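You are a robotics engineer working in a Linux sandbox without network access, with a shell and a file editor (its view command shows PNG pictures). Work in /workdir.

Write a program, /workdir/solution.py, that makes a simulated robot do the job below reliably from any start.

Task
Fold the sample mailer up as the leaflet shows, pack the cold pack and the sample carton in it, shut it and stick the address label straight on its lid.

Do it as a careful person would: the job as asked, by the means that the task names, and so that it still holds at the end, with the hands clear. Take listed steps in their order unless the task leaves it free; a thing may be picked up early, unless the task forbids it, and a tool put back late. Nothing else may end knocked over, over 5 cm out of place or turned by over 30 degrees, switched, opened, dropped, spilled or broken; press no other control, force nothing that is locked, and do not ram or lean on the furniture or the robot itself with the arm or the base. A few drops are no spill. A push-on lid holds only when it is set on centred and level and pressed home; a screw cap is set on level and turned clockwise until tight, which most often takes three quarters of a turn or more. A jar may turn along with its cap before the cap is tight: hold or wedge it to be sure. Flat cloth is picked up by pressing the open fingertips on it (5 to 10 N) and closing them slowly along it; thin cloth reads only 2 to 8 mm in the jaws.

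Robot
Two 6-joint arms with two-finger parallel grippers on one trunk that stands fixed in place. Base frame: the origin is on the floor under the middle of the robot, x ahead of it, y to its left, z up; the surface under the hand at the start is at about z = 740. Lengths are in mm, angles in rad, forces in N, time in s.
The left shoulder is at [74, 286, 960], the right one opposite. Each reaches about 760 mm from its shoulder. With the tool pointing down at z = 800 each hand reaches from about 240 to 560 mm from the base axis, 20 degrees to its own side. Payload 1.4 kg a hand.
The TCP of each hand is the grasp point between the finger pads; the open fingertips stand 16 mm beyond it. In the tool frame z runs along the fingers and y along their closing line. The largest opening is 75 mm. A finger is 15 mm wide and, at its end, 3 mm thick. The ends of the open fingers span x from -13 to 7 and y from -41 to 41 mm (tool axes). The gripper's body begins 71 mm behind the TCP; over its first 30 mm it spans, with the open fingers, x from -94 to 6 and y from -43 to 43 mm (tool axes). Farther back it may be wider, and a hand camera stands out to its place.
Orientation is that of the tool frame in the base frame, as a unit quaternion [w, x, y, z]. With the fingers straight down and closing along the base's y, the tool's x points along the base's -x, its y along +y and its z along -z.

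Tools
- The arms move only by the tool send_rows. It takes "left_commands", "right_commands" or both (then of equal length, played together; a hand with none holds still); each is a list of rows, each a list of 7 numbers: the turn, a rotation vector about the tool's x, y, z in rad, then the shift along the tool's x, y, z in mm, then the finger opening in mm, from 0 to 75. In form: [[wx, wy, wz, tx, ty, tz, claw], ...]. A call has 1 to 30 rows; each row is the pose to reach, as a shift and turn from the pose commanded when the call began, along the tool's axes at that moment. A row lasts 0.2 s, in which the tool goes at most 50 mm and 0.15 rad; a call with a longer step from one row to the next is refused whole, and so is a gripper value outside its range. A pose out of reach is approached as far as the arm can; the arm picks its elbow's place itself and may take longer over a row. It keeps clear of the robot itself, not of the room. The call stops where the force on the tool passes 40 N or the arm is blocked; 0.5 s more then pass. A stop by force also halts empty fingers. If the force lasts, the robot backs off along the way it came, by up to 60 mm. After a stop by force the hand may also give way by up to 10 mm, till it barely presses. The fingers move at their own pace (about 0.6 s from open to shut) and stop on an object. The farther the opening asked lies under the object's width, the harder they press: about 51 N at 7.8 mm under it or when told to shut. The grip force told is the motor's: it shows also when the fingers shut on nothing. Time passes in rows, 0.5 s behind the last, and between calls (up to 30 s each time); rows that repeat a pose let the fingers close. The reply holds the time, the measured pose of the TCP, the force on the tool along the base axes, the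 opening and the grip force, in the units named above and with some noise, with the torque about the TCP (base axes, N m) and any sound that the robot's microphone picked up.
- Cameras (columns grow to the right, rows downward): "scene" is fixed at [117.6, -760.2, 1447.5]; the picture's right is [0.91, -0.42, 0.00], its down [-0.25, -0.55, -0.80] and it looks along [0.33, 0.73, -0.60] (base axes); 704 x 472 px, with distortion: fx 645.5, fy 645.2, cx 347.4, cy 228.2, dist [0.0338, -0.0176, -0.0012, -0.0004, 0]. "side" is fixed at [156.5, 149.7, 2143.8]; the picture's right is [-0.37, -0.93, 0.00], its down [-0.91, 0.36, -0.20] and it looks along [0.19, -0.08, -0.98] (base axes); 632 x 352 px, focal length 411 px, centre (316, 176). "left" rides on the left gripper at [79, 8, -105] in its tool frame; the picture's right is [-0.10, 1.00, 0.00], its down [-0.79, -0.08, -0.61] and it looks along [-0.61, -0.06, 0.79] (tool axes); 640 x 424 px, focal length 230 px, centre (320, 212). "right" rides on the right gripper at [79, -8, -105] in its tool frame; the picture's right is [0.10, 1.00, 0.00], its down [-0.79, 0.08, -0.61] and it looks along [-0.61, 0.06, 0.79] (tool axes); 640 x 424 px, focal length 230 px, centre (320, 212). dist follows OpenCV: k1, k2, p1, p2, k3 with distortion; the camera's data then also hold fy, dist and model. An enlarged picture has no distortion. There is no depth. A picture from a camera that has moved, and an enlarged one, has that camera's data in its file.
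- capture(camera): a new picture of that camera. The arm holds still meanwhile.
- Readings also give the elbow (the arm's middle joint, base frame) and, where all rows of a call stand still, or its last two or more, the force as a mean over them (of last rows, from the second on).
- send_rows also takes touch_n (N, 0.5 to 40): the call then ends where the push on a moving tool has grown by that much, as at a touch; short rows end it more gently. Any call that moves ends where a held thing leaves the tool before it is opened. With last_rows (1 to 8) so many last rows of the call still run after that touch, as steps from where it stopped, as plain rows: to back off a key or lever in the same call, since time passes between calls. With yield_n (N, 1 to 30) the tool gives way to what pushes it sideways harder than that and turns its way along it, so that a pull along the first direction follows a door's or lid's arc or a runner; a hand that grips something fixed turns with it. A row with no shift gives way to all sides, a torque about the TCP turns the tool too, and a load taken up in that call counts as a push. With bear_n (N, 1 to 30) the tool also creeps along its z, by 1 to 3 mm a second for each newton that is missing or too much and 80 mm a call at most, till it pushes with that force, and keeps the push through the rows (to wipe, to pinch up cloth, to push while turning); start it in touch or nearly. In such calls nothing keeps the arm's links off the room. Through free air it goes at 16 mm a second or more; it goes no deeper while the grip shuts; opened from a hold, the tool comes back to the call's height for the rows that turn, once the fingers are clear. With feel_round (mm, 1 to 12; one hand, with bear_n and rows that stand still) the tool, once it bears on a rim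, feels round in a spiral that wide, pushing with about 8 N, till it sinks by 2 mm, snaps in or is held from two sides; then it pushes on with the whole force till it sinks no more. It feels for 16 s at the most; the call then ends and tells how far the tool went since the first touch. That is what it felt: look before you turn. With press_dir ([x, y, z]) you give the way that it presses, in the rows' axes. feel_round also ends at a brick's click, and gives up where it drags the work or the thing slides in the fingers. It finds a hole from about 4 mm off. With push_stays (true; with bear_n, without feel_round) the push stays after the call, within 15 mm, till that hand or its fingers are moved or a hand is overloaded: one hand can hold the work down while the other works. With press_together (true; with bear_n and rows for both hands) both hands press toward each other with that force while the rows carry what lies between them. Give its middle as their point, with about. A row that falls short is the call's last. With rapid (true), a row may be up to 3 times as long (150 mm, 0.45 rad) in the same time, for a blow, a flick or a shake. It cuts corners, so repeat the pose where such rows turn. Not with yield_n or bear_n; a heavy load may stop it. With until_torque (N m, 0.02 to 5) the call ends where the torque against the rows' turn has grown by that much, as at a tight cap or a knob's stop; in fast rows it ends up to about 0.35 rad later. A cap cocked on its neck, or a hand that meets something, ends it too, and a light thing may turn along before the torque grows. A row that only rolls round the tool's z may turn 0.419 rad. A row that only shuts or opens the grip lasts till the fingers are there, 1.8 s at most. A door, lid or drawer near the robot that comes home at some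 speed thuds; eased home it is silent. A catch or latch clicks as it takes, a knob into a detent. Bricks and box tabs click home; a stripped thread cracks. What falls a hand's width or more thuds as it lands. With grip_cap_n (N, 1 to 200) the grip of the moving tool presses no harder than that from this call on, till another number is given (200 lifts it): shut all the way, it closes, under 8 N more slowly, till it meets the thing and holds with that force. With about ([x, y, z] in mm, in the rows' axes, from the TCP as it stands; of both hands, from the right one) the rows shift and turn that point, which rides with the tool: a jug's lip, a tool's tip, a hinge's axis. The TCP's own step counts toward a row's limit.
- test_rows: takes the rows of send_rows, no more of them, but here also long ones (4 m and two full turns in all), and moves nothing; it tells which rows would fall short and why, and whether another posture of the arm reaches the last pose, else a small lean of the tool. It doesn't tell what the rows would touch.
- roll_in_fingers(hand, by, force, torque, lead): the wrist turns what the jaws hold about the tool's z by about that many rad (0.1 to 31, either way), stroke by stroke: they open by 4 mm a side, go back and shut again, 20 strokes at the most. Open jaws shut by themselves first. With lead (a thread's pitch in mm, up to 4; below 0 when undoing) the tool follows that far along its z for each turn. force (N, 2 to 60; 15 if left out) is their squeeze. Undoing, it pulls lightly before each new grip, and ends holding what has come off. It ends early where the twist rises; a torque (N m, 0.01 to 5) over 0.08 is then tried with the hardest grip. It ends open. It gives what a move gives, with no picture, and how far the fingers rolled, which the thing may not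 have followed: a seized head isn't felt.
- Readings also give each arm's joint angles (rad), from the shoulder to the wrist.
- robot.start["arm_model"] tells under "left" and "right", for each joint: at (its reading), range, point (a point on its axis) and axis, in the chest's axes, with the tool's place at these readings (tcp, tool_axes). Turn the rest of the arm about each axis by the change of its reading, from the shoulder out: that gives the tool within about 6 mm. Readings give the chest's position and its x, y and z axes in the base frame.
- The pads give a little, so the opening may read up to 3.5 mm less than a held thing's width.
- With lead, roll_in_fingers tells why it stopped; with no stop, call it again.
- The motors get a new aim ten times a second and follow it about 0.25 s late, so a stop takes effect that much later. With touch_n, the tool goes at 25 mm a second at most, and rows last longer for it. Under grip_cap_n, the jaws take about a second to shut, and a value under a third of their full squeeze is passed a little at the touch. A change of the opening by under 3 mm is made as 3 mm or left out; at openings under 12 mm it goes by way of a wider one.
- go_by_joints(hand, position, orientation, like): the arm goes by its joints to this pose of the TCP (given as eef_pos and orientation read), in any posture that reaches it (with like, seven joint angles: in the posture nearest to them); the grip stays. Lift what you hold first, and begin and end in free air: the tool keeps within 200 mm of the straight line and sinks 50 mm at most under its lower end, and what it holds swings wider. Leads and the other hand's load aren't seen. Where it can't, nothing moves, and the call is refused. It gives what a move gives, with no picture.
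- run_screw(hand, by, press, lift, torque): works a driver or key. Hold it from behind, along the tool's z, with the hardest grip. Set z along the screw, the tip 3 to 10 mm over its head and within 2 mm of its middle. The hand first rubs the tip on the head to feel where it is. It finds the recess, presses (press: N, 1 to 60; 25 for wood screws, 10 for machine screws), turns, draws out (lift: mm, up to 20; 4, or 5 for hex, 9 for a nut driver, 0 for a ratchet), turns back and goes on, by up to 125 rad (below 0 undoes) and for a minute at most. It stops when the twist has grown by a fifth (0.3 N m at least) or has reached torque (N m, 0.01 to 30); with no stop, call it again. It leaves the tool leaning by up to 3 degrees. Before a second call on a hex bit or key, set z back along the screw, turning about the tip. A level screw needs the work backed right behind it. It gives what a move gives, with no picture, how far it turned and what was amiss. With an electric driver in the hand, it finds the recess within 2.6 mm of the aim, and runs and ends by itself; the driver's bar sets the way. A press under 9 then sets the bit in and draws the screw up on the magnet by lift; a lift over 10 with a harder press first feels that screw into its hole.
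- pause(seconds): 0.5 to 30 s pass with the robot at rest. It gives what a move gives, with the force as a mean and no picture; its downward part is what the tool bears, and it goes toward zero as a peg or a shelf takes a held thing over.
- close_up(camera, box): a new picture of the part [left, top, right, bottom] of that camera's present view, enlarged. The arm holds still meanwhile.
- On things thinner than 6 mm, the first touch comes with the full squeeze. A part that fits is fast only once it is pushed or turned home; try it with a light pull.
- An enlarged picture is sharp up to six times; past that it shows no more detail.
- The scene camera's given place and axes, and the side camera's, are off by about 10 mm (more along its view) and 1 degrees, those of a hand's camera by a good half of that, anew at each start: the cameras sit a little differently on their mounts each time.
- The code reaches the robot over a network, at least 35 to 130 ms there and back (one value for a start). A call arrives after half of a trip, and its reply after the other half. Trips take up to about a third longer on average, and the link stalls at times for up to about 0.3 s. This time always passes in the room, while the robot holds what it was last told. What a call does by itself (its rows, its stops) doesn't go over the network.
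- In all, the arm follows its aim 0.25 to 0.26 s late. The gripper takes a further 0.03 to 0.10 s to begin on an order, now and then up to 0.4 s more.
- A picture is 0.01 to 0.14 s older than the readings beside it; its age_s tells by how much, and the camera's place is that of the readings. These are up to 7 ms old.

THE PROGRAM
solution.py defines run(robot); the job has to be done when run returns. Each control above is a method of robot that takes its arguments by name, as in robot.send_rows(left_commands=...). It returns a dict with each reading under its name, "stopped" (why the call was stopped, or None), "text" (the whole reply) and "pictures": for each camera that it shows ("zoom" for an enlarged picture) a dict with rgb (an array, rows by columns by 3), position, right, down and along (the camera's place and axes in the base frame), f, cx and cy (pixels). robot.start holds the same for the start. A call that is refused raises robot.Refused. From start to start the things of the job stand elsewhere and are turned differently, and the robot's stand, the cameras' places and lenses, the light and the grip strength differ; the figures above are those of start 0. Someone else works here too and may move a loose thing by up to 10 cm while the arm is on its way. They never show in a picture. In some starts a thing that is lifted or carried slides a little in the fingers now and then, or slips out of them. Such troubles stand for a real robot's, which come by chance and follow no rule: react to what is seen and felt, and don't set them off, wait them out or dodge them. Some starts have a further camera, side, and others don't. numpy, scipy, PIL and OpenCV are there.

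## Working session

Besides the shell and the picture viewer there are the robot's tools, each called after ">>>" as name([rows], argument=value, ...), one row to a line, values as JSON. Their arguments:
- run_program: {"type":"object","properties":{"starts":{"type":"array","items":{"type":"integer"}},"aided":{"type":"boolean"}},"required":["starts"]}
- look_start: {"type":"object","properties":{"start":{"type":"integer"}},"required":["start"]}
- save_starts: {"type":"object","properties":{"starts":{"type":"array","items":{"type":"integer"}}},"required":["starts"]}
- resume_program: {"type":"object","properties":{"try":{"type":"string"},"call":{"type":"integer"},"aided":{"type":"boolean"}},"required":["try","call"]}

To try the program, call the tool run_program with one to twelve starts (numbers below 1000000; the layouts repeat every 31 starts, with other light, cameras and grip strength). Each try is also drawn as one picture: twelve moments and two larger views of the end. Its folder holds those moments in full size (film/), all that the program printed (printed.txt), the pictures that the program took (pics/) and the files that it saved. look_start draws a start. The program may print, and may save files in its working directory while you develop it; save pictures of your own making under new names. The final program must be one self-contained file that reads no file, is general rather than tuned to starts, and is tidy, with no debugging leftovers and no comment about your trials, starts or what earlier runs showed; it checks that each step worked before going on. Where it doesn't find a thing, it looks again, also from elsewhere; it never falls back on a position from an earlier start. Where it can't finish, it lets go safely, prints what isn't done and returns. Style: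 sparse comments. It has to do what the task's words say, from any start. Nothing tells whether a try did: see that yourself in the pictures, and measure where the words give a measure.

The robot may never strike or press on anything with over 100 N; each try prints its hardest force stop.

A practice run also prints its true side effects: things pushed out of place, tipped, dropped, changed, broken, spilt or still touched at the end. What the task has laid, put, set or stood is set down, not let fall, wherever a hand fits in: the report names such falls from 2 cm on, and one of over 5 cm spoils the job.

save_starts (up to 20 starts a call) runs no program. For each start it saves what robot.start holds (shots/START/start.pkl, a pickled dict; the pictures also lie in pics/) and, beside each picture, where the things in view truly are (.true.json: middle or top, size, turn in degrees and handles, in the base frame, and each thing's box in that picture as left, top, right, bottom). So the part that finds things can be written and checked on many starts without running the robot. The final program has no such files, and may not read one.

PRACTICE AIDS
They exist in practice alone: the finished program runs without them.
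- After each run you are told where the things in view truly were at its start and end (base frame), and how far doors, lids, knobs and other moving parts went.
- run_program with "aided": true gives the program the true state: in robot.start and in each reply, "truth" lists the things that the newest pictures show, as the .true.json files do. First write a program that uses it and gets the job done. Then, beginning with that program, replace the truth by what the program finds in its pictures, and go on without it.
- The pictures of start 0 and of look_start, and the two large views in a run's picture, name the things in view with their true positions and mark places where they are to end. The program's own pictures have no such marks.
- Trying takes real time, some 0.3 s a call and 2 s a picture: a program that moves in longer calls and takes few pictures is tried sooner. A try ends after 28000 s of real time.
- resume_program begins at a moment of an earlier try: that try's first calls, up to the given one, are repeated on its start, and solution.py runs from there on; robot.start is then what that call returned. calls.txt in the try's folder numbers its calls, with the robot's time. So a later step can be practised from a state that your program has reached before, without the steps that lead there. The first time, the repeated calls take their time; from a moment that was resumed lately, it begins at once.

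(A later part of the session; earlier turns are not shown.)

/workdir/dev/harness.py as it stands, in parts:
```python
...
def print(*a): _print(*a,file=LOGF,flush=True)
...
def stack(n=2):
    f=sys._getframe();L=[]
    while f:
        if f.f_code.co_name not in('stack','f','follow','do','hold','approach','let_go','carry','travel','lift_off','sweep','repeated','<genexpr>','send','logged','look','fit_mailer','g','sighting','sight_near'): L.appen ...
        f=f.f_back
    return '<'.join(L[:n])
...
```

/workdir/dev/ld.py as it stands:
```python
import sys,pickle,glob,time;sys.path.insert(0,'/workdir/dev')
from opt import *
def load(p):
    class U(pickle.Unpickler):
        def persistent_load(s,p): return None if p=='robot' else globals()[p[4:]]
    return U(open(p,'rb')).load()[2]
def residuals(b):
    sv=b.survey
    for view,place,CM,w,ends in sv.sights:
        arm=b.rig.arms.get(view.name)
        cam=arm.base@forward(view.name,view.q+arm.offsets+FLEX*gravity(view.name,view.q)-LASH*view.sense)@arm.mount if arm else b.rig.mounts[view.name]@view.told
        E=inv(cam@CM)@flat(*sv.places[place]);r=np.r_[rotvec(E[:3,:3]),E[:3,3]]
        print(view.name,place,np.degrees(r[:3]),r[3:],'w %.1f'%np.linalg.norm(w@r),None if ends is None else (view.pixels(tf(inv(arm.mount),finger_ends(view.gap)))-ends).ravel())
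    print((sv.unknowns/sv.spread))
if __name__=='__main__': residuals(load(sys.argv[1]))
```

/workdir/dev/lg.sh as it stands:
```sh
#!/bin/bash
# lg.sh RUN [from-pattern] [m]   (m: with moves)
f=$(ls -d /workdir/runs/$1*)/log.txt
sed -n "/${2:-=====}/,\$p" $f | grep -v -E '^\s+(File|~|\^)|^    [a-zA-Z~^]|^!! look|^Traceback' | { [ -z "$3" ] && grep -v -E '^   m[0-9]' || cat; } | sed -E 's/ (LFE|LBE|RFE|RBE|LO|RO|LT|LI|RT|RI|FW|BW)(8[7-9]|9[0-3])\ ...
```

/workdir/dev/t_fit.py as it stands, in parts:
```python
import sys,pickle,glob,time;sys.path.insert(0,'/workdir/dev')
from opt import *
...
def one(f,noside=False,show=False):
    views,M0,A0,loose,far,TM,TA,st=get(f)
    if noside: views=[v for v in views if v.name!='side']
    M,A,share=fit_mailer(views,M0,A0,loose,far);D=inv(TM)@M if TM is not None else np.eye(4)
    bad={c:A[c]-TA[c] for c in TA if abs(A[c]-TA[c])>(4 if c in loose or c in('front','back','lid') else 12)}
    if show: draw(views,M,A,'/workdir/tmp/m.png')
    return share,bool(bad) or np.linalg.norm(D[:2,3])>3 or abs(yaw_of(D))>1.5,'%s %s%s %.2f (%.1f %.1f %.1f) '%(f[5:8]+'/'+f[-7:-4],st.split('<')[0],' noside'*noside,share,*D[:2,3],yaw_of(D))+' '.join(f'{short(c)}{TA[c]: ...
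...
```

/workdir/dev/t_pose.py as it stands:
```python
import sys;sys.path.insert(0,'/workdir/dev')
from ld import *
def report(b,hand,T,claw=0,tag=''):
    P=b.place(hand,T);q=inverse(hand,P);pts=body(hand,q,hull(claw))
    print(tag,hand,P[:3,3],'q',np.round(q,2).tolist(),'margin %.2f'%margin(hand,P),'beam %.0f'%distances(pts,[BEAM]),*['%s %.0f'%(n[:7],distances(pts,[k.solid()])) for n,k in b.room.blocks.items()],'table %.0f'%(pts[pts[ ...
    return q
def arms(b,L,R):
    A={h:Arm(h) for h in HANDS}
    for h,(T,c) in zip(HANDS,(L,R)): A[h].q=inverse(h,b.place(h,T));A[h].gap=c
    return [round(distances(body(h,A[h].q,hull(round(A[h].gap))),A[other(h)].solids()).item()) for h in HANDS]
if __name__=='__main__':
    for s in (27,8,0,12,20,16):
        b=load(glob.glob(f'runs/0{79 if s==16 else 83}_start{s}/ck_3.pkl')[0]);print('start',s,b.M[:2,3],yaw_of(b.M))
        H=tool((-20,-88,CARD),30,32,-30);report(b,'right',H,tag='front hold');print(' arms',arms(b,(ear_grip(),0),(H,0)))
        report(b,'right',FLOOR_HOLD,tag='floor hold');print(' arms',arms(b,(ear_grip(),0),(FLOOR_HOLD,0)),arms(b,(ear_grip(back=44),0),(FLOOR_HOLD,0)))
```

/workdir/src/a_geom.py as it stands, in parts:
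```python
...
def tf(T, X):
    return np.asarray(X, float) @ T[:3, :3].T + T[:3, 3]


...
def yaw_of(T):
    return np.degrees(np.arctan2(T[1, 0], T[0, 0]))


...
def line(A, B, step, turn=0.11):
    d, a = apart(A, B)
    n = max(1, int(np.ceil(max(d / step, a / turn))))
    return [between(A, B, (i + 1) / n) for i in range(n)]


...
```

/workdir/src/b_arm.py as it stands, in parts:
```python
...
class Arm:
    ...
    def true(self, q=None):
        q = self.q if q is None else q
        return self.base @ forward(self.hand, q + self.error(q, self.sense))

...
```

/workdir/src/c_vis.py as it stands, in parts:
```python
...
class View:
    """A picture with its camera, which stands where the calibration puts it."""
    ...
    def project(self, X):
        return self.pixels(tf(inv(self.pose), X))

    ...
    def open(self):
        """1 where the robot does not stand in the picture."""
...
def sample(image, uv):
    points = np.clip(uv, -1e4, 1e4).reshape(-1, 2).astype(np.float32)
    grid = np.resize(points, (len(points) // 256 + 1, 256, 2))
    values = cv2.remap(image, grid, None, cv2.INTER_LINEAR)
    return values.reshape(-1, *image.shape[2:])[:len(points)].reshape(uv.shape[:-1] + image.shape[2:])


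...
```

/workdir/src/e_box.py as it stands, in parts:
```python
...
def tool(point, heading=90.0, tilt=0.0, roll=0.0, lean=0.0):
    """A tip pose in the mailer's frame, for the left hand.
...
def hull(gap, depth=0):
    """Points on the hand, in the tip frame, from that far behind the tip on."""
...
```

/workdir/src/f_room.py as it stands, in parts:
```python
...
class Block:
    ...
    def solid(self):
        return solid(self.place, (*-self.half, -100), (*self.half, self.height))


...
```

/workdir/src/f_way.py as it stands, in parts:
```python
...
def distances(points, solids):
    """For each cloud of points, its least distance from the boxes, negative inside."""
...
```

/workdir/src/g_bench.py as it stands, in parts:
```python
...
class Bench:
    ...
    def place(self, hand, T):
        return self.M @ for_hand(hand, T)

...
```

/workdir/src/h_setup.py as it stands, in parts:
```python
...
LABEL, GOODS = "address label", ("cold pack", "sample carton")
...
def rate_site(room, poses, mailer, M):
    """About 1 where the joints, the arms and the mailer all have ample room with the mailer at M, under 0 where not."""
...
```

```bash
cd /workdir; grep -E "^  E|look" runs/087_start27/log.txt | cut -c1-140
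```

```text
  E 379 start FW86.4 BW89.0
  E 381 20 s FW86.4 BW89.0
  E 383 tilted FW86.3 BW89.0
  E 385 down FW86.2 BW88.9
   m393 lookout l [-101   -7  215] lag [-1 -1  0] F [0 0 0] g60 dq [  4 -18 -23  23  17 -20] 
  look 397 fold_ear le ri sc si share 0.89 moved (-1.4 2.0 -1.1) err (-1.2 -0.3 0.1) | FW86 BW89 RFE90 RBE90 | off  1.4s
  E 398 refolded back FW86.2 BW89.1
  E 400 20 s FW86.2 BW89.1
  E 402 tilted FW86.0 BW88.9
  E 404 down FW85.9 BW88.9
  E 407 leg [-141.  -96.   44.] FW85.9 BW89.0 LFE84.2 LO0.0
  E 409 leg [-114. -101.   16.] FW85.9 BW89.0 LFE84.2 LO0.0
  E 411 leg [-127.  -79.   17.] FW85.9 BW89.0 LFE84.2 LO0.0
  E 413 leg [-128.  -56.   19.] FW86.0 BW89.0 LFE84.2 LBE94.0 LO0.0
  E 415 leg [-123.  -40.   20.] FW86.0 BW89.0 LFE84.2 LBE94.0 LO0.0
  E 417 leg [-112.  -27.   20.] FW86.0 BW89.0 LFE84.2 LBE94.0 LO-0.0
  E 419 leg [-96. -19.  21.] FW86.0 BW89.0 LFE84.2 LBE94.0 LO-0.0
  E 421 leg [-83. -18.  21.] FW86.0 BW89.0 LFE101.7 LBE94.0 LO-0.0
  E 423 leg [-70. -20.  21.] FW86.0 BW89.0 LFE124.8 LBE94.0 LO-0.0
  E 425 leg [-58. -27.  20.] FW86.0 BW89.0 LFE148.8 LBE94.0 LO-0.0
  E 427 leg [-51. -35.  20.] FW85.9 BW89.0 LFE165.9 LBE94.0 LO-0.0
  E 429 leg [-47. -40.  20.] FW85.9 BW89.0 LFE172.0 LBE94.0 LO0.0
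  E 431 leg [-55. -29.  20.] FW85.9 BW89.0 LFE149.1 LBE94.0 LO0.0
  E 433 leg [-70. -20.  21.] FW85.9 BW89.0 LFE120.3 LBE94.0 LO0.0
  E 435 leg [-87. -18.  21.] FW86.0 BW89.1 LFE95.0 LBE94.0 LO-0.0
  E 437 leg [-104.  -23.   21.] FW86.0 BW89.1 LFE93.9 LBE94.0 LO-0.0
  E 439 leg [-139.  -28.   86.] FW86.0 BW89.1 LFE93.9 LO-0.0
   m440 lookout l [-101   -7  215] lag [ 0 -1 -1] F [0 0 0] g60 dq [  4 -19 -17  15  15 -19] 
  look 444 fold_ear le ri sc si share 0.88 moved (-0.1 0.3 -0.4) err (-1.3 0.2 -0.0) | FW86 BW89 RFE90 RBE90 | off  1.9s
  E 445 refolded front FW86.0 BW89.1
  E 447 tilted FW85.8 BW89.0
  E 449 down FW85.8 BW89.0
```

```bash
cd /workdir; L(){ dev/lg.sh "$@" | sed -E 's/share//; s/moved//; s/ dq.*//' | cut -c1-120; }; echo "-- 3"; L 086_start3 "> right_back" m | head -12;  L 086_start3 "> right_back" | grep -v "^ m" | sed -n '3,22p'; L 086_start3 "> fold_ear_left_back" m | head -7; echo "-- 12"; L 086_start12 "> right_back" m | head -9; L 086_start12 "> right_back" | sed -n '3,14p';  L 086_start12 "> fold_ear_left_back" m | head -7; echo "-- 1"; L 086_start1 "> right_back" | head -12;  L 086_start1 "> fold_ear_left_front" m | head -7
```

```text
-- 3
> right_back 379
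 m380 right_back r [-186 118 48] lag [1 -2 4] F [0 0 0] g0
 m381 right_back r [-66 118 48] lag [2 0 0] F [0 0 0] g0
 m382 right_back r [-66 71 62] lag [2 5 9] F [0 -3 -1] g0
 m383 right_back r [-66 63 62] lag [4 1 5] F [0 -3 0] g0
 m384 right_back r [-66 63 62] lag [4 2 6] F [1 -3 0] g0
 m385 right_back r [-186 108 54] lag [1 -4 -1] F [0 0 0] g0
 m386 lookout r [-101 -7 215] lag [-2 2 3] F [0 0 0] g60
 look 390 right_back  0.84  (-2.1 -0.2 0.2) err (-1.3 0.0 0.1) | BW66 LBE-4
!! failed right_back gaps 2.1 59.7 BW66 LBE-3 LT4 LI2 RFE86 RO2 RT-2 RI-3
> right_back 390
 m391 right_back r [-186 111 52] lag [0 -2 0] F [0 0 0] g0
!! failed right_back gaps 2.1 59.7 BW66 LBE-3 LT4 LI2 RFE86 RO2 RT-2 RI-3
> right_back 390
 look 401 right_back  0.44  (-0.9 -1.0 0.2) err (-0.3 -0.7 -0.0) | BW81 LBE-4
 look 405 right_back  0.41  (-1.3 -1.1 0.3) err (-0.7 -0.9 0.0) | BW81 LBE-4
 look 410 right_back  0.64  (0.8 -0.9 0.1) err (1.3 -0.6 -0.1) | BW81 LBE-4
 look 425 join_ears  0.83  (-0.3 0.2 0.0) err (0.6 -0.3 0.1) | BW86
 look 431 join_ears  0.79  (0.1 1.3 -0.5) err (1.4 0.7 -0.2) | FW62
 look 437 join_ears  0.86  (-1.0 0.1 0.0) err (0.3 0.6 0.1) | BW82 LBE-4 RFE78
> take_front 437
 look 447 join_ears  0.80  (7.0 -4.9 -0.5) err (-1.0 -0.3 0.0) | BW78 LBE-4 RFE78
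 look 462 join_ears  0.80  (1.5 0.1 -0.1) err (0.6 -0.1 0.1) | | off RFE-15
 look 468 join_ears  0.79  (0.3 0.8 -0.3) err (1.1 0.6 -0.1) | FW61 | off RFE-14
 look 474 join_ears  0.67  (-0.8 -0.2 -0.0) err (0.4 0.3 -0.1) | BW82 LBE-4 RFE79
> take_front 474
 look 484 join_ears  0.80  (5.9 -3.7 -0.5) err (-1.1 -0.4 0.0) | BW79 LBE-4 RFE79
!! stop in pinch_ears<join_ears stopped in row 7 (right hand): the force on the tool passed its limit at 40 N (the readi
 look 500 join_ears  0.84  (1.7 0.2 -0.1) err (0.5 0.2 0.0) | BW86 | off RFE-14
 look 506 join_ears  0.83  (0.3 0.2 -0.1) err (1.0 -0.1 0.2) | BW86 | off RFE-14
 look 513 move_on  0.86  (2.2 -3.5 0.2) err (1.1 -0.1 0.3) | BW86 | off RFE-14
> fold_ear_left_back 513
> fold_ear_left_back 513
 m514 fold_ear l [-163 96 76] lag [-28 -21 -17] F [0 0 0] g0
 m515 fold_ear l [-114 96 12] lag [-37 -21 -24] F [0 0 0] g0
 m516 fold_ear l [-163 96 76] lag [-24 -21 -18] F [0 0 0] g0
 m517 lookout l [-101 -7 215] lag [-7 -10 -25] F [0 0 0] g60
 look 521 fold_ear  0.82  (-0.4 -0.0 0.0) err (0.9 -0.1 0.3) | BW86 | off RFE-14
!! miss fold_ear_left_back something is in the left hand's way
-- 12
> right_back 259
!! stop in right_back<join_ears stopped in row 16 (right hand): the force on the tool passed its limit at 42 N (the read
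 m261 right_back r [-183 123 48] lag [0 0 0] F [0 0 0] g0
 m263 right_back r [-186 121 45] lag [-3 -4 -5] F [0 0 0] g0
 m264 right_back r [-66 121 45] lag [2 3 4] F [0 0 0] g0
 m265 right_back r [-66 71 62] lag [2 6 11] F [0 -3 -1] g0
 m266 right_back r [-66 63 62] lag [2 4 7] F [0 -3 0] g0
 m267 right_back r [-66 63 62] lag [3 4 6] F [0 -2 0] g0
 m268 right_back r [-186 108 54] lag [-3 -1 1] F [0 0 0] g0
 look 273 right_back  0.89  (-1.4 3.6 -0.2) err (-0.1 -0.7 -0.1) | BW73 LBE-6 RW-9
 look 288 join_ears  0.80  (-0.3 2.3 -0.1) err (-0.3 -1.2 0.1) | FW85 BW86 RW-9
 look 294 join_ears  0.86  (0.3 0.4 -0.4) err (0.2 -1.0 -0.1) | FW84 BW86 RW-9
 look 301 move_on  0.71  (-12.9 4.3 -1.7) err (0.4 0.0 -0.1) | FW83 BW86 RFE86 RO2 RW-9
 look 308 move_on  0.72  (-8.9 0.3 -0.8) err (0.4 0.7 -0.3) | FW83 BW86 RFE86 RO2 RW-9
> fold_ear_left_back 308
 look 316 fold_ear  0.66  (0.1 0.1 0.2) err (0.5 0.8 -0.1) | FW83 BW86 RFE86 RO3 RW-9
!! miss fold_ear_left_back something is in the left hand's way
> fold_ear_left_back 316
 look 324 fold_ear  0.68  (0.2 -0.2 0.1) err (0.5 0.7 -0.1) | FW83 BW86 RFE86 RO3 RW-9
!! miss fold_ear_left_back something is in the left hand's way
> fold_ear_left_back 324
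> fold_ear_left_back 308
 m309 fold_ear l [-163 96 76] lag [-11 -21 -27] F [0 0 0] g0
 m310 fold_ear l [-114 96 12] lag [-18 -18 -24] F [0 0 0] g0
 m311 fold_ear l [-163 96 76] lag [-11 -23 -34] F [0 0 0] g0
 m312 lookout l [-101 -7 215] lag [0 -13 -39] F [0 0 0] g60
 look 316 fold_ear  0.66  (0.1 0.1 0.2) err (0.5 0.8 -0.1) | FW83 BW86 RFE86 RO3 RW-9
!! miss fold_ear_left_back something is in the left hand's way
-- 1sed: read error on /workdir/runs/086_start1: Is a directory
sed: read error on /workdir/runs/086_start1: Is a directory
```

```bash
cd /workdir; sed -i 's|^f=.*|f=/workdir/runs/$1/log.txt|' dev/lg.sh; L(){ dev/lg.sh "$@" | sed -E 's/share//; s/moved//' | cut -c1-130; }; L 086_start3 "m48[5-9]" m | head -22;  echo "-- 12"; L 086_start12 "m27[4-9]" m | head -20; echo "-- 1"; L 086_start1 "> right_back" | head -12;  L 086_start1 "> fold_ear_left_front" m | head -5
```

```text
 m485 join_ears l [-57 -57 26] lag [-5 4 -2] F [0 0 -10] g2 dq [3 28 33 50 98 12] 
 m486 pinch_ears r [-85 -58 108] lag [3 2 2] F [0 0 0] g34 dq [11 -22 11 -22 19 22] 
 m487 pinch_ears r [-85 5 14] lag [-1 0 -1] F [0 0 0] g34 dq [-8 22 -20 -20 -17 -17] 
 m488 pinch_ears r [-85 5 5] lag [0 1 -3] F [0 0 -4] g34 dq [-6 50 24 1 -29 -12] 
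 m489 pinch_ears r [-85 7 16] lag [-2 0 0] F [0 0 0] g34 dq [-9 -32 -15 13 -14 -14] 
 m493 pinch_ears r [-85 7 16] lag [0 2 2] F [0 0 0] g3 dq [8 19 7 -10 -14 -12] 
!! stop in pinch_ears<join_ears stopped in row 7 (right hand): the force on the tool passed its limit at 40 N (the readings are fr
 m495 pinch_ears r [-85 3 8] lag [0 0 0] F [0 0 -11] g3 dq [0 0 0 0 0 0] 
 m496 pinch_ears r [-85 3 8] lag [1 2 1] F [0 0 -11] g2 dq [8 72 46 51 -35 20] 
 look 500 join_ears  0.84  (1.7 0.2 -0.1) err (0.5 0.2 0.0) | BW86 | off RFE-14
 m501 join_ears l [-103 -60 87] lag [-21 -16 -21] F [0 0 0] g30 dq [18 -1 -9 93 100 9] 
 m502 lookout l [-101 -7 215] lag [-4 -7 -23] F [0 0 0] g60 dq [62 91 -47 69 135 70] 
 look 506 join_ears  0.83  (0.3 0.2 -0.1) err (1.0 -0.1 0.2) | BW86 | off RFE-14
 m507 move_on l [-441 -181 200] lag [-4 -21 35] F [0 0 0] g60 dq [19 -144 -1 98 154 74] 
 m508 move_on r [-65 15 7] lag [2 4 1] F [0 0 -12] g2 dq [8 85 13 79 -73 -20] 
 m509 lookout l [-101 -7 215] lag [-8 -8 -22] F [0 0 0] g60 dq [59 77 -39 28 110 42] 
 look 513 move_on  0.86  (2.2 -3.5 0.2) err (1.1 -0.1 0.3) | BW86 | off RFE-14
> fold_ear_left_back 513
 m514 fold_ear l [-163 96 76] lag [-28 -21 -17] F [0 0 0] g0 dq [-25 -47 134 -71 109 48] 
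 m515 fold_ear l [-114 96 12] lag [-37 -21 -24] F [0 0 0] g0 dq [-39 -7 109 22 111 -35] 
 m516 fold_ear l [-163 96 76] lag [-24 -21 -18] F [0 0 0] g0 dq [-27 -102 129 -26 158 23] 
 m517 lookout l [-101 -7 215] lag [-7 -10 -25] F [0 0 0] g60 dq [62 51 -43 37 149 62] 
-- 12
 m274 join_ears l [-58 -65 39] lag [-7 -3 -1] F [0 0 -10] g3 dq [-6 9 29 14 84 8] 
 m275 pinch_ears r [-85 -52 108] lag [-2 0 2] F [0 0 0] g34 dq [7 -34 10 -16 26 18] 
 m276 pinch_ears r [-85 11 14] lag [-2 1 2] F [0 0 0] g34 dq [-6 25 -17 -23 -13 -15] 
 m277 pinch_ears r [-85 11 5] lag [-4 3 0] F [0 0 -4] g34 dq [-8 54 31 5 -28 -8] 
 m278 pinch_ears r [-85 15 20] lag [-1 4 3] F [0 0 0] g34 dq [-7 -36 -25 21 -9 -9] 
 m282 pinch_ears r [-85 15 20] lag [0 3 2] F [0 0 0] g3 dq [-5 25 -15 10 -10 -11] 
 m283 pinch_ears r [-85 11 5] lag [1 5 2] F [0 0 -11] g3 dq [1 103 47 47 -32 15] 
 m284 pinch_ears r [-85 11 5] lag [1 5 3] F [0 0 -11] g3 dq [1 101 47 47 -33 15] 
 look 288 join_ears  0.80  (-0.3 2.3 -0.1) err (-0.3 -1.2 0.1) | FW85 BW86 RW-9
 m289 join_ears l [-102 -71 100] lag [-11 -17 -12] F [0 0 0] g30 dq [12 -9 -20 60 120 7] 
 m290 lookout l [-91 -33 215] lag [1 -6 -19] F [0 0 0] g60 dq [63 40 -36 46 121 58] 
 look 294 join_ears  0.86  (0.3 0.4 -0.4) err (0.2 -1.0 -0.1) | FW84 BW86 RW-9
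 m295 move_on l [-294 -198 200] lag [-2 -9 11] F [0 0 0] g60 dq [44 -27 -23 73 135 72] 
 m296 move_on r [-200 -28 3] lag [-10 0 0] F [0 0 -12] g3 dq [-9 31 54 99 -48 -20] 
 m297 lookout l [-101 -7 215] lag [-4 -6 -27] F [0 0 0] g60 dq [39 99 -42 25 53 2] 
 look 301 move_on  0.71  (-12.9 4.3 -1.7) err (0.4 0.0 -0.1) | FW83 BW86 RFE86 RO2 RW-9
 m302 move_on l [-392 -176 200] lag [-1 -9 14] F [0 0 0] g60 dq [49 -46 -18 71 135 77] 
 m303 move_on r [-101 1 3] lag [-9 1 0] F [0 0 -12] g3 dq [-10 31 49 105 -51 -23] 
 m304 lookout l [-101 -7 215] lag [-3 -7 -28] F [0 0 0] g60 dq [44 101 -46 27 55 2] 
 look 308 move_on  0.72  (-8.9 0.3 -0.8) err (0.4 0.7 -0.3) | FW83 BW86 RFE86 RO2 RW-9
-- 1
> right_back 293
 look 304 right_back  0.78  (0.8 0.1 -0.2) err (0.8 1.8 -0.5) | BW84 LBE-10
 look 319 join_ears  0.79  (-0.2 -0.6 -0.0) err (0.3 1.2 -0.2) | FW86
 look 325 join_ears  0.82  (-0.8 -0.5 -0.0) err (-0.5 0.2 -0.1) | FW86
> fold_ear_left_back 325
 look 337 fold_ear  0.60  (0.9 2.2 -0.9) err (-0.6 1.3 -0.2) | FW61 | off FW+34
> fold_ear_left_front 337
 look 345 fold_ear  0.61  (-0.0 0.0 0.0) err (-0.7 1.3 -0.4) | FW61 | off FW+34
!! miss fold_ear_left_front something is in the left hand's way
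> fold_ear_left_front 345
 look 353 fold_ear  0.60  (0.1 -0.1 0.1) err (-0.5 1.2 -0.3) | FW61 | off FW+34
!! miss fold_ear_left_front something is in the left hand's way
> fold_ear_left_front 337
 m338 fold_ear l [-157 -89 94] lag [0 0 0] F [0 0 0] g0 dq [-7 17 8 -12 -23 17] 
 m339 fold_ear l [-115 -96 21] lag [10 15 -7] F [0 0 0] g0 dq [36 25 7 -112 -32 24] 
 m340 fold_ear l [-157 -89 94] lag [-1 -2 1] F [0 0 0] g0 dq [-10 -19 -26 31 17 -18] 
 m341 lookout l [-101 -7 215] lag [0 1 0] F [0 0 0] g60 dq [7 -15 -31 24 15 -19] 
```

```bash
cd /workdir; grep -h -i "stopped" runs/086_start12/calls.txt | head -2 | cut -c1-400; grep -h "m3[34][0-9] pinch\|m3[56][0-9] pinch" runs/086_start8/log.txt | cut -c1-75 | grep -E "F \[ *0 +0 +-11|g[23] " ; cat > tmp/e.py <<'EOF'
import sys,pickle;sys.path.insert(0,'/workdir/dev')
from opt import *
ims=[]
for r,n in (('8',346),('8',367),('8',446),('3',425),('3',462),('3',500),('1',319),('0',272)):
    V,M0,A0,loose,far,TM,TA,st,M,A,share=pickle.load(open(f'runs/086_start{r}/look{n}.pkl','rb'))
    for v in V:
        if v['name']=='scene':
            w=View.__new__(View);w.__dict__.update(v);im=cv2.imdecode(v['rgb'],1)
            y,z=np.meshgrid(np.arange(-45,40,.25),np.arange(70,-8,-.25))
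            o=sample(im,w.project(tf(M,np.stack([0*y+87,y,z],-1))))[:,:,::-1];o=(255*(o/255)**.6).astype(np.uint8)
            for k in range(-40,40,10): cv2.line(o,(4*(k+45),296),(4*(k+45),312 if k else 270),(0,255,255),1)
            cv2.putText(o,f'{r}:{n}',(3,14),0,.5,(0,255,255),1);ims.append(o)
cv2.imwrite('tmp/m.png',np.vstack([np.hstack(ims[:4]),np.hstack(ims[4:])]))
EOF
python tmp/e.py
```

```text
   m340 pinch_ears r [-85  11   6] lag [0 1 0] F [0 0 0] g3 dq [  5 -21   3
   m341 pinch_ears r [-85  11   4] lag [-1  4  1] F [  0   0 -11] g3 dq [  
   m342 pinch_ears r [-85  11   4] lag [-2  3  1] F [  0   0 -11] g2 dq [  
   m361 pinch_ears r [-85  16  12] lag [ 1 -1  0] F [0 0 0] g3 dq [ -4 -28 
   m362 pinch_ears r [-85  14   4] lag [0 2 2] F [  0   0 -11] g3 dq [  3  
   m363 pinch_ears r [-85  14   4] lag [1 2 2] F [  0   0 -11] g2 dq [  4  
```

View /workdir/tmp/m.png

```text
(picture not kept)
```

```bash
cd /workdir; L(){ dev/lg.sh "$@" | sed -E 's/share//; s/moved//; s/ dq.*//' | cut -c1-130; }; L 086_start5 "sites" | head -1;  L 086_start5 "===== 3" m | head -8; echo "-- 23"; L 086_start23 "===== 7" m | sed -E 's/ (LFE|LBE|RFE|RBE|LO|RO|LT|LI|RT|RI)[0-9]+//g' | grep -v -E "lookout|^ gaps" | head -62
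```

```text
sites (420 20 -80.0) (420 20 -80.0) (420 20 -80.0) (360 200 -80.0) (390 60 -90.0) (390 60 -90.0) (345 60 -90.0)
===== 3 raising the front and back walls
 m131 raise_walls r [-40 80 48] lag [-1 -1 1] F [0 0 0] g0
 m132 raise_walls r [-40 80 15] lag [-2 -4 -14] F [0 0 0] g0
 m133 raise_walls r [-40 80 48] lag [0 -1 1] F [0 0 0] g0
 m134 lookout r [-91 -33 215] lag [0 -1 -4] F [0 0 0] g60
 look 138 raise_walls  0.90  (-0.8 -0.2 0.0) err (-1.1 0.2 0.2) |
!! miss hold_right something is in the right hand's way
 m139 raise_walls r [-40 80 48] lag [1 2 7] F [0 0 0] g0
-- 23
===== 7 folding the lid's flaps
> fold_flaps 638
 m639 hold_lid r [-151 62 154] lag [0 -3 0] F [0 0 0] g40
 m640 hold_lid r [-62 61 122] lag [3 -1 -1] F [0 0 0] g40
 m641 hold_lid r [-62 61 122] lag [1 0 0] F [0 0 0] g2
 look 646 hold_lid  0.86  (-1.2 0.1 -0.2) err (-0.4 -0.2 0.1) |
> fold_flap 646 left tuck 122
 m647 fold_flap l [-105 111 237] lag [1 -1 1] F [0 0 0] g75
 m648 fold_flap l [-63 127 215] lag [0 0 -1] F [0 0 0] g75
 m649 fold_flap l [-50 50 164] lag [2 -7 0] F [0 2 -5] g52
 m650 fold_flap l [-50 50 159] lag [2 -8 -2] F [0 2 -4] g48
> release_flap 650 left tuck
 m651 release_flap l [-109 60 237] lag [1 -4 -3] F [0 0 0] g75
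 look 656 fold_flaps  0.87  (-1.9 -0.1 0.8) err (-1.1 0.2 -0.0) | TK73
> fold_flap 656 left left wing 163
 m657 fold_flap l [-173 107 133] lag [2 -3 1] F [0 0 0] g75
 m658 fold_flap l [-128 123 116] lag [0 2 0] F [0 0 0] g75
 m659 fold_flap l [-39 54 117] lag [4 0 -2] F [0 0 0] g23
 m660 fold_flap l [-37 55 117] lag [5 -1 -2] F [0 0 0] g17
!! stop in fold_flaps<run stopped in row 3 (left hand): the held thing left the tool; the commanded pose is now the measured one
 m662 fold_flaps r [-63 60 120] lag [0 0 0] F [0 0 0] g40
 look 668 fold_flaps  0.84  (3.2 3.0 -2.3) err (0.0 -0.3 -0.1) | TK72 LW161
> fold_flap 668 right right wing 172
 m669 fold_flap r [-173 107 133] lag [0 -1 0] F [0 0 0] g75
 m670 fold_flap r [-128 123 116] lag [0 1 1] F [0 0 0] g75
 m671 fold_flap r [-39 54 117] lag [2 -2 -1] F [0 0 0] g23
 m672 fold_flap r [-35 57 117] lag [4 -1 -1] F [0 0 0] g7
> release_flap 672 right right wing
 m673 release_flap r [-152 48 136] lag [0 -4 -3] F [0 0 0] g75
> release_flap 673 left left wing
 m674 release_flap l [-160 49 136] lag [4 -1 -4] F [0 0 0] g75
 look 680 fold_flaps  0.86  (-6.7 8.5 -2.0) err (-0.2 -0.4 0.1) | TK66 LW79 RW92
!! failed fold_flaps gaps 60.0 59.8 TK67 LW78 RW92
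> fold_flaps 680
 m681 hold_lid l [-390 -116 200] lag [0 10 5] F [0 0 0] g60
 m682 hold_lid r [-151 61 154] lag [2 -2 2] F [0 0 0] g40
 m683 hold_lid r [-62 61 122] lag [2 0 2] F [0 0 0] g40
 m684 hold_lid r [-62 61 122] lag [1 -2 1] F [0 0 0] g0
 m685 hold_lid r [-151 61 154] lag [-1 -4 -2] F [0 0 0] g40
 look 690 hold_lid  0.86  (-13.8 1.5 3.6) err (-0.9 -0.2 -0.0) | TK66 LW79 RW93
!! failed hold_lid gaps 60.0 40.0 LID2 TK68 LW78 RW91
 m691 hold_lid l [-383 -94 200] lag [5 3 1] F [0 0 0] g60
 m692 hold_lid r [-151 57 154] lag [-2 0 0] F [0 0 0] g40
 m693 hold_lid r [-62 58 122] lag [0 0 1] F [0 0 0] g40
 m694 hold_lid r [-62 58 122] lag [0 -1 1] F [0 0 0] g2
 look 699 hold_lid  0.82  (-14.0 3.0 -0.6) err (-0.9 0.1 -0.1) | TK66 LW79 RW172 | off RW-82
> fold_flap 699 left left wing 163
 m700 fold_flap l [-173 104 134] lag [1 4 2] F [0 0 0] g75
 m701 fold_flap l [-128 120 117] lag [-4 9 0] F [0 0 0] g75
 m702 fold_flap l [-39 51 116] lag [3 3 -7] F [0 0 0] g24
 m703 fold_flap l [-37 52 116] lag [3 -1 -8] F [0 0 0] g15
 m704 fold_flaps r [-165 55 154] lag [-1 -2 -1] F [0 0 0] g40
 look 709 fold_flaps  0.89  (7.7 -0.3 -0.1) err (0.3 -0.3 0.1) | TK64 LW162 RW104
> fold_flap 709 right right wing 172
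 m710 fold_flap r [-173 106 134] lag [-1 0 -1] F [0 0 0] g75
 m711 fold_flap r [-128 122 117] lag [-1 0 -1] F [0 0 0] g75
 m712 fold_flap r [-39 52 116] lag [2 -5 -2] F [0 0 0] g23
 m713 fold_flap r [-35 56 116] lag [5 -2 -3] F [0 0 0] g7
> release_flap 713 right right wing
 m714 release_flap r [-152 46 135] lag [-1 -4 -4] F [0 0 0] g75
> release_flap 714 left left wing
 m715 release_flap l [-160 48 135] lag [2 -2 -2] F [0 0 0] g75
```

```bash
cd /workdir; cat > tmp/e.py <<'EOF'
import sys;sys.path.insert(0,'/workdir/dev')
from t_pose import *
import json
b=load('runs/086_start5/ck_3.pkl');print(b.M[:2,3],yaw_of(b.M),b.things[LABEL][:3,3],yaw_of(b.things[LABEL]),b.off[:2,3])
for z in (48,29,15,2.7):
    T=tool((-40,80,z),15,38);report(b,'right',T,tag=str(z))
    P=tf(b.place('right',T),hull(0));f=b.room.blocks['feeder'];d=[distances(p[None],[f.solid()]) for p in P];k=np.argmin(d);print(hull(0)[k],P[k])
print([round(rate_site(b.room,p,tf(M,m),M),2) for (p,m),M in zip(b.stages,b.sites)])
for f in glob.glob('shots/5/pics/*.true.json'):
    t=json.load(open(f))
    for x in (t if isinstance(t,list) else t['things']):
        if 'feeder' in x['name'] or 'label' in x['name']: print({k:v for k,v in x.items() if k!='box'})
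EOF
python tmp/e.py; grep -h "m13[2]\|m14[0]\|m148" runs/086_start5/log.txt;  dev/lg.sh 086_start23 "===== 6" | sed '/===== 7/,$d' | sed -E 's/ (LFE|LBE|RFE|RBE|LO|RO|LT|LI|RT|RI)[0-9]+//g' | cut -c1-120
```

```text
[420.9  16.6] -77.41987298008848 [ 531. -177.  816.] -90.0 [-4.   2.5]
48 right [507.6  -5.  788. ] q [0.46, 0.94, 1.23, 0.62, 1.0, -0.97] margin 0.78 beam 276 feeder 11 leaflet 161 cold pa 426 sample  378 table 75
[  95.  -20. -109.] [ 521.6 -147.7  815.4]
29 right [507.6  -5.  769. ] q [0.46, 0.97, 1.25, 0.56, 1.0, -0.97] margin 0.80 beam 269 feeder 10 leaflet 161 cold pa 425 sample  377 table 56
[  63.  -20. -109.] [ 522.7 -122.5  816.1]
15 right [507.6  -5.  755. ] q [0.46, 0.99, 1.26, 0.53, 1.0, -0.97] margin 0.81 beam 263 feeder 10 leaflet 161 cold pa 424 sample  376 table 42
[  63.  -20. -109.] [ 522.7 -122.5  802.1]
2.7 right [507.6  -5.  742.7] q [0.46, 1.02, 1.27, 0.5, 1.0, -0.97] margin 0.82 beam 259 feeder 10 leaflet 161 cold pa 424 sample  376 table 30
[  63.  -20. -109.] [ 522.7 -122.5  789.8]
[np.float64(0.57), np.float64(0.62), np.float64(1.18), np.float64(1.13), np.float64(1.33), np.float64(1.33), np.float64(1.31)]
{'name': 'address label', 'centre': [537.0, -177.0, 816.0], 'size': [90.0, 44.0, 0.0], 'yaw': -89.0, 'tilt': 0, 'foot_top_z': [815.0, 816.0]}
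{'name': 'address label', 'centre': [537.0, -177.0, 816.0], 'size': [90.0, 44.0, 0.0], 'yaw': -89.0, 'tilt': 0, 'foot_top_z': [815.0, 816.0]}
{'name': 'address label', 'centre': [537.0, -177.0, 816.0], 'size': [90.0, 44.0, 0.0], 'yaw': -89.0, 'tilt': 0, 'foot_top_z': [815.0, 816.0]}
{'name': 'address label', 'centre': [537.0, -177.0, 816.0], 'size': [90.0, 44.0, 0.0], 'yaw': -89.0, 'tilt': 0, 'foot_top_z': [815.0, 816.0]}
   m132 raise_walls r [-40  80  15] lag [ -2  -4 -14] F [0 0 0] g0 dq [-11  40  47 -58 -20  13] 
   m140 raise_walls r [-40  80  15] lag [ -2  -5 -15] F [0 0 0] g0 dq [-10  44  34 -51 -17 -12] 
   m148 raise_walls r [-40  80  15] lag [ -2  -3 -15] F [0 0 0] g0 dq [-11  47  22 -42 -14 -16] 
===== 6 packing
 sight 590 find cold pack (521 518 -73.6) true (518 517 -73.5) z749 tilt 0
 sight 595 pick cold pack (521 516 106.4) true (518 517 -73.5) z749 tilt 0
 look 613 lying_inside le sc si share 0.85 moved (5.4 2.3 1.9) err (-0.7 -0.1 0.1) |
 sight 615 lying_inside cold pack (371 46 -169.1) true (372 44 -169.5) z752 tilt 0
 sight 617 find sample carton (475 398 0.0) true (474 397 -0.5) z749 tilt 0
 sight 621 pick sample carton (475 398 -0.7) true (474 397 -0.5) z749 tilt 0
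 look 636 lying_inside le sc si share 0.85 moved (-10.0 1.3 -3.5) err (-0.3 -0.2 -0.0) |
 sight 638 lying_inside sample carton (363 111 -170.1) true (362 109 9.5) z752 tilt 0
CK 7 call 638 pics 207
```

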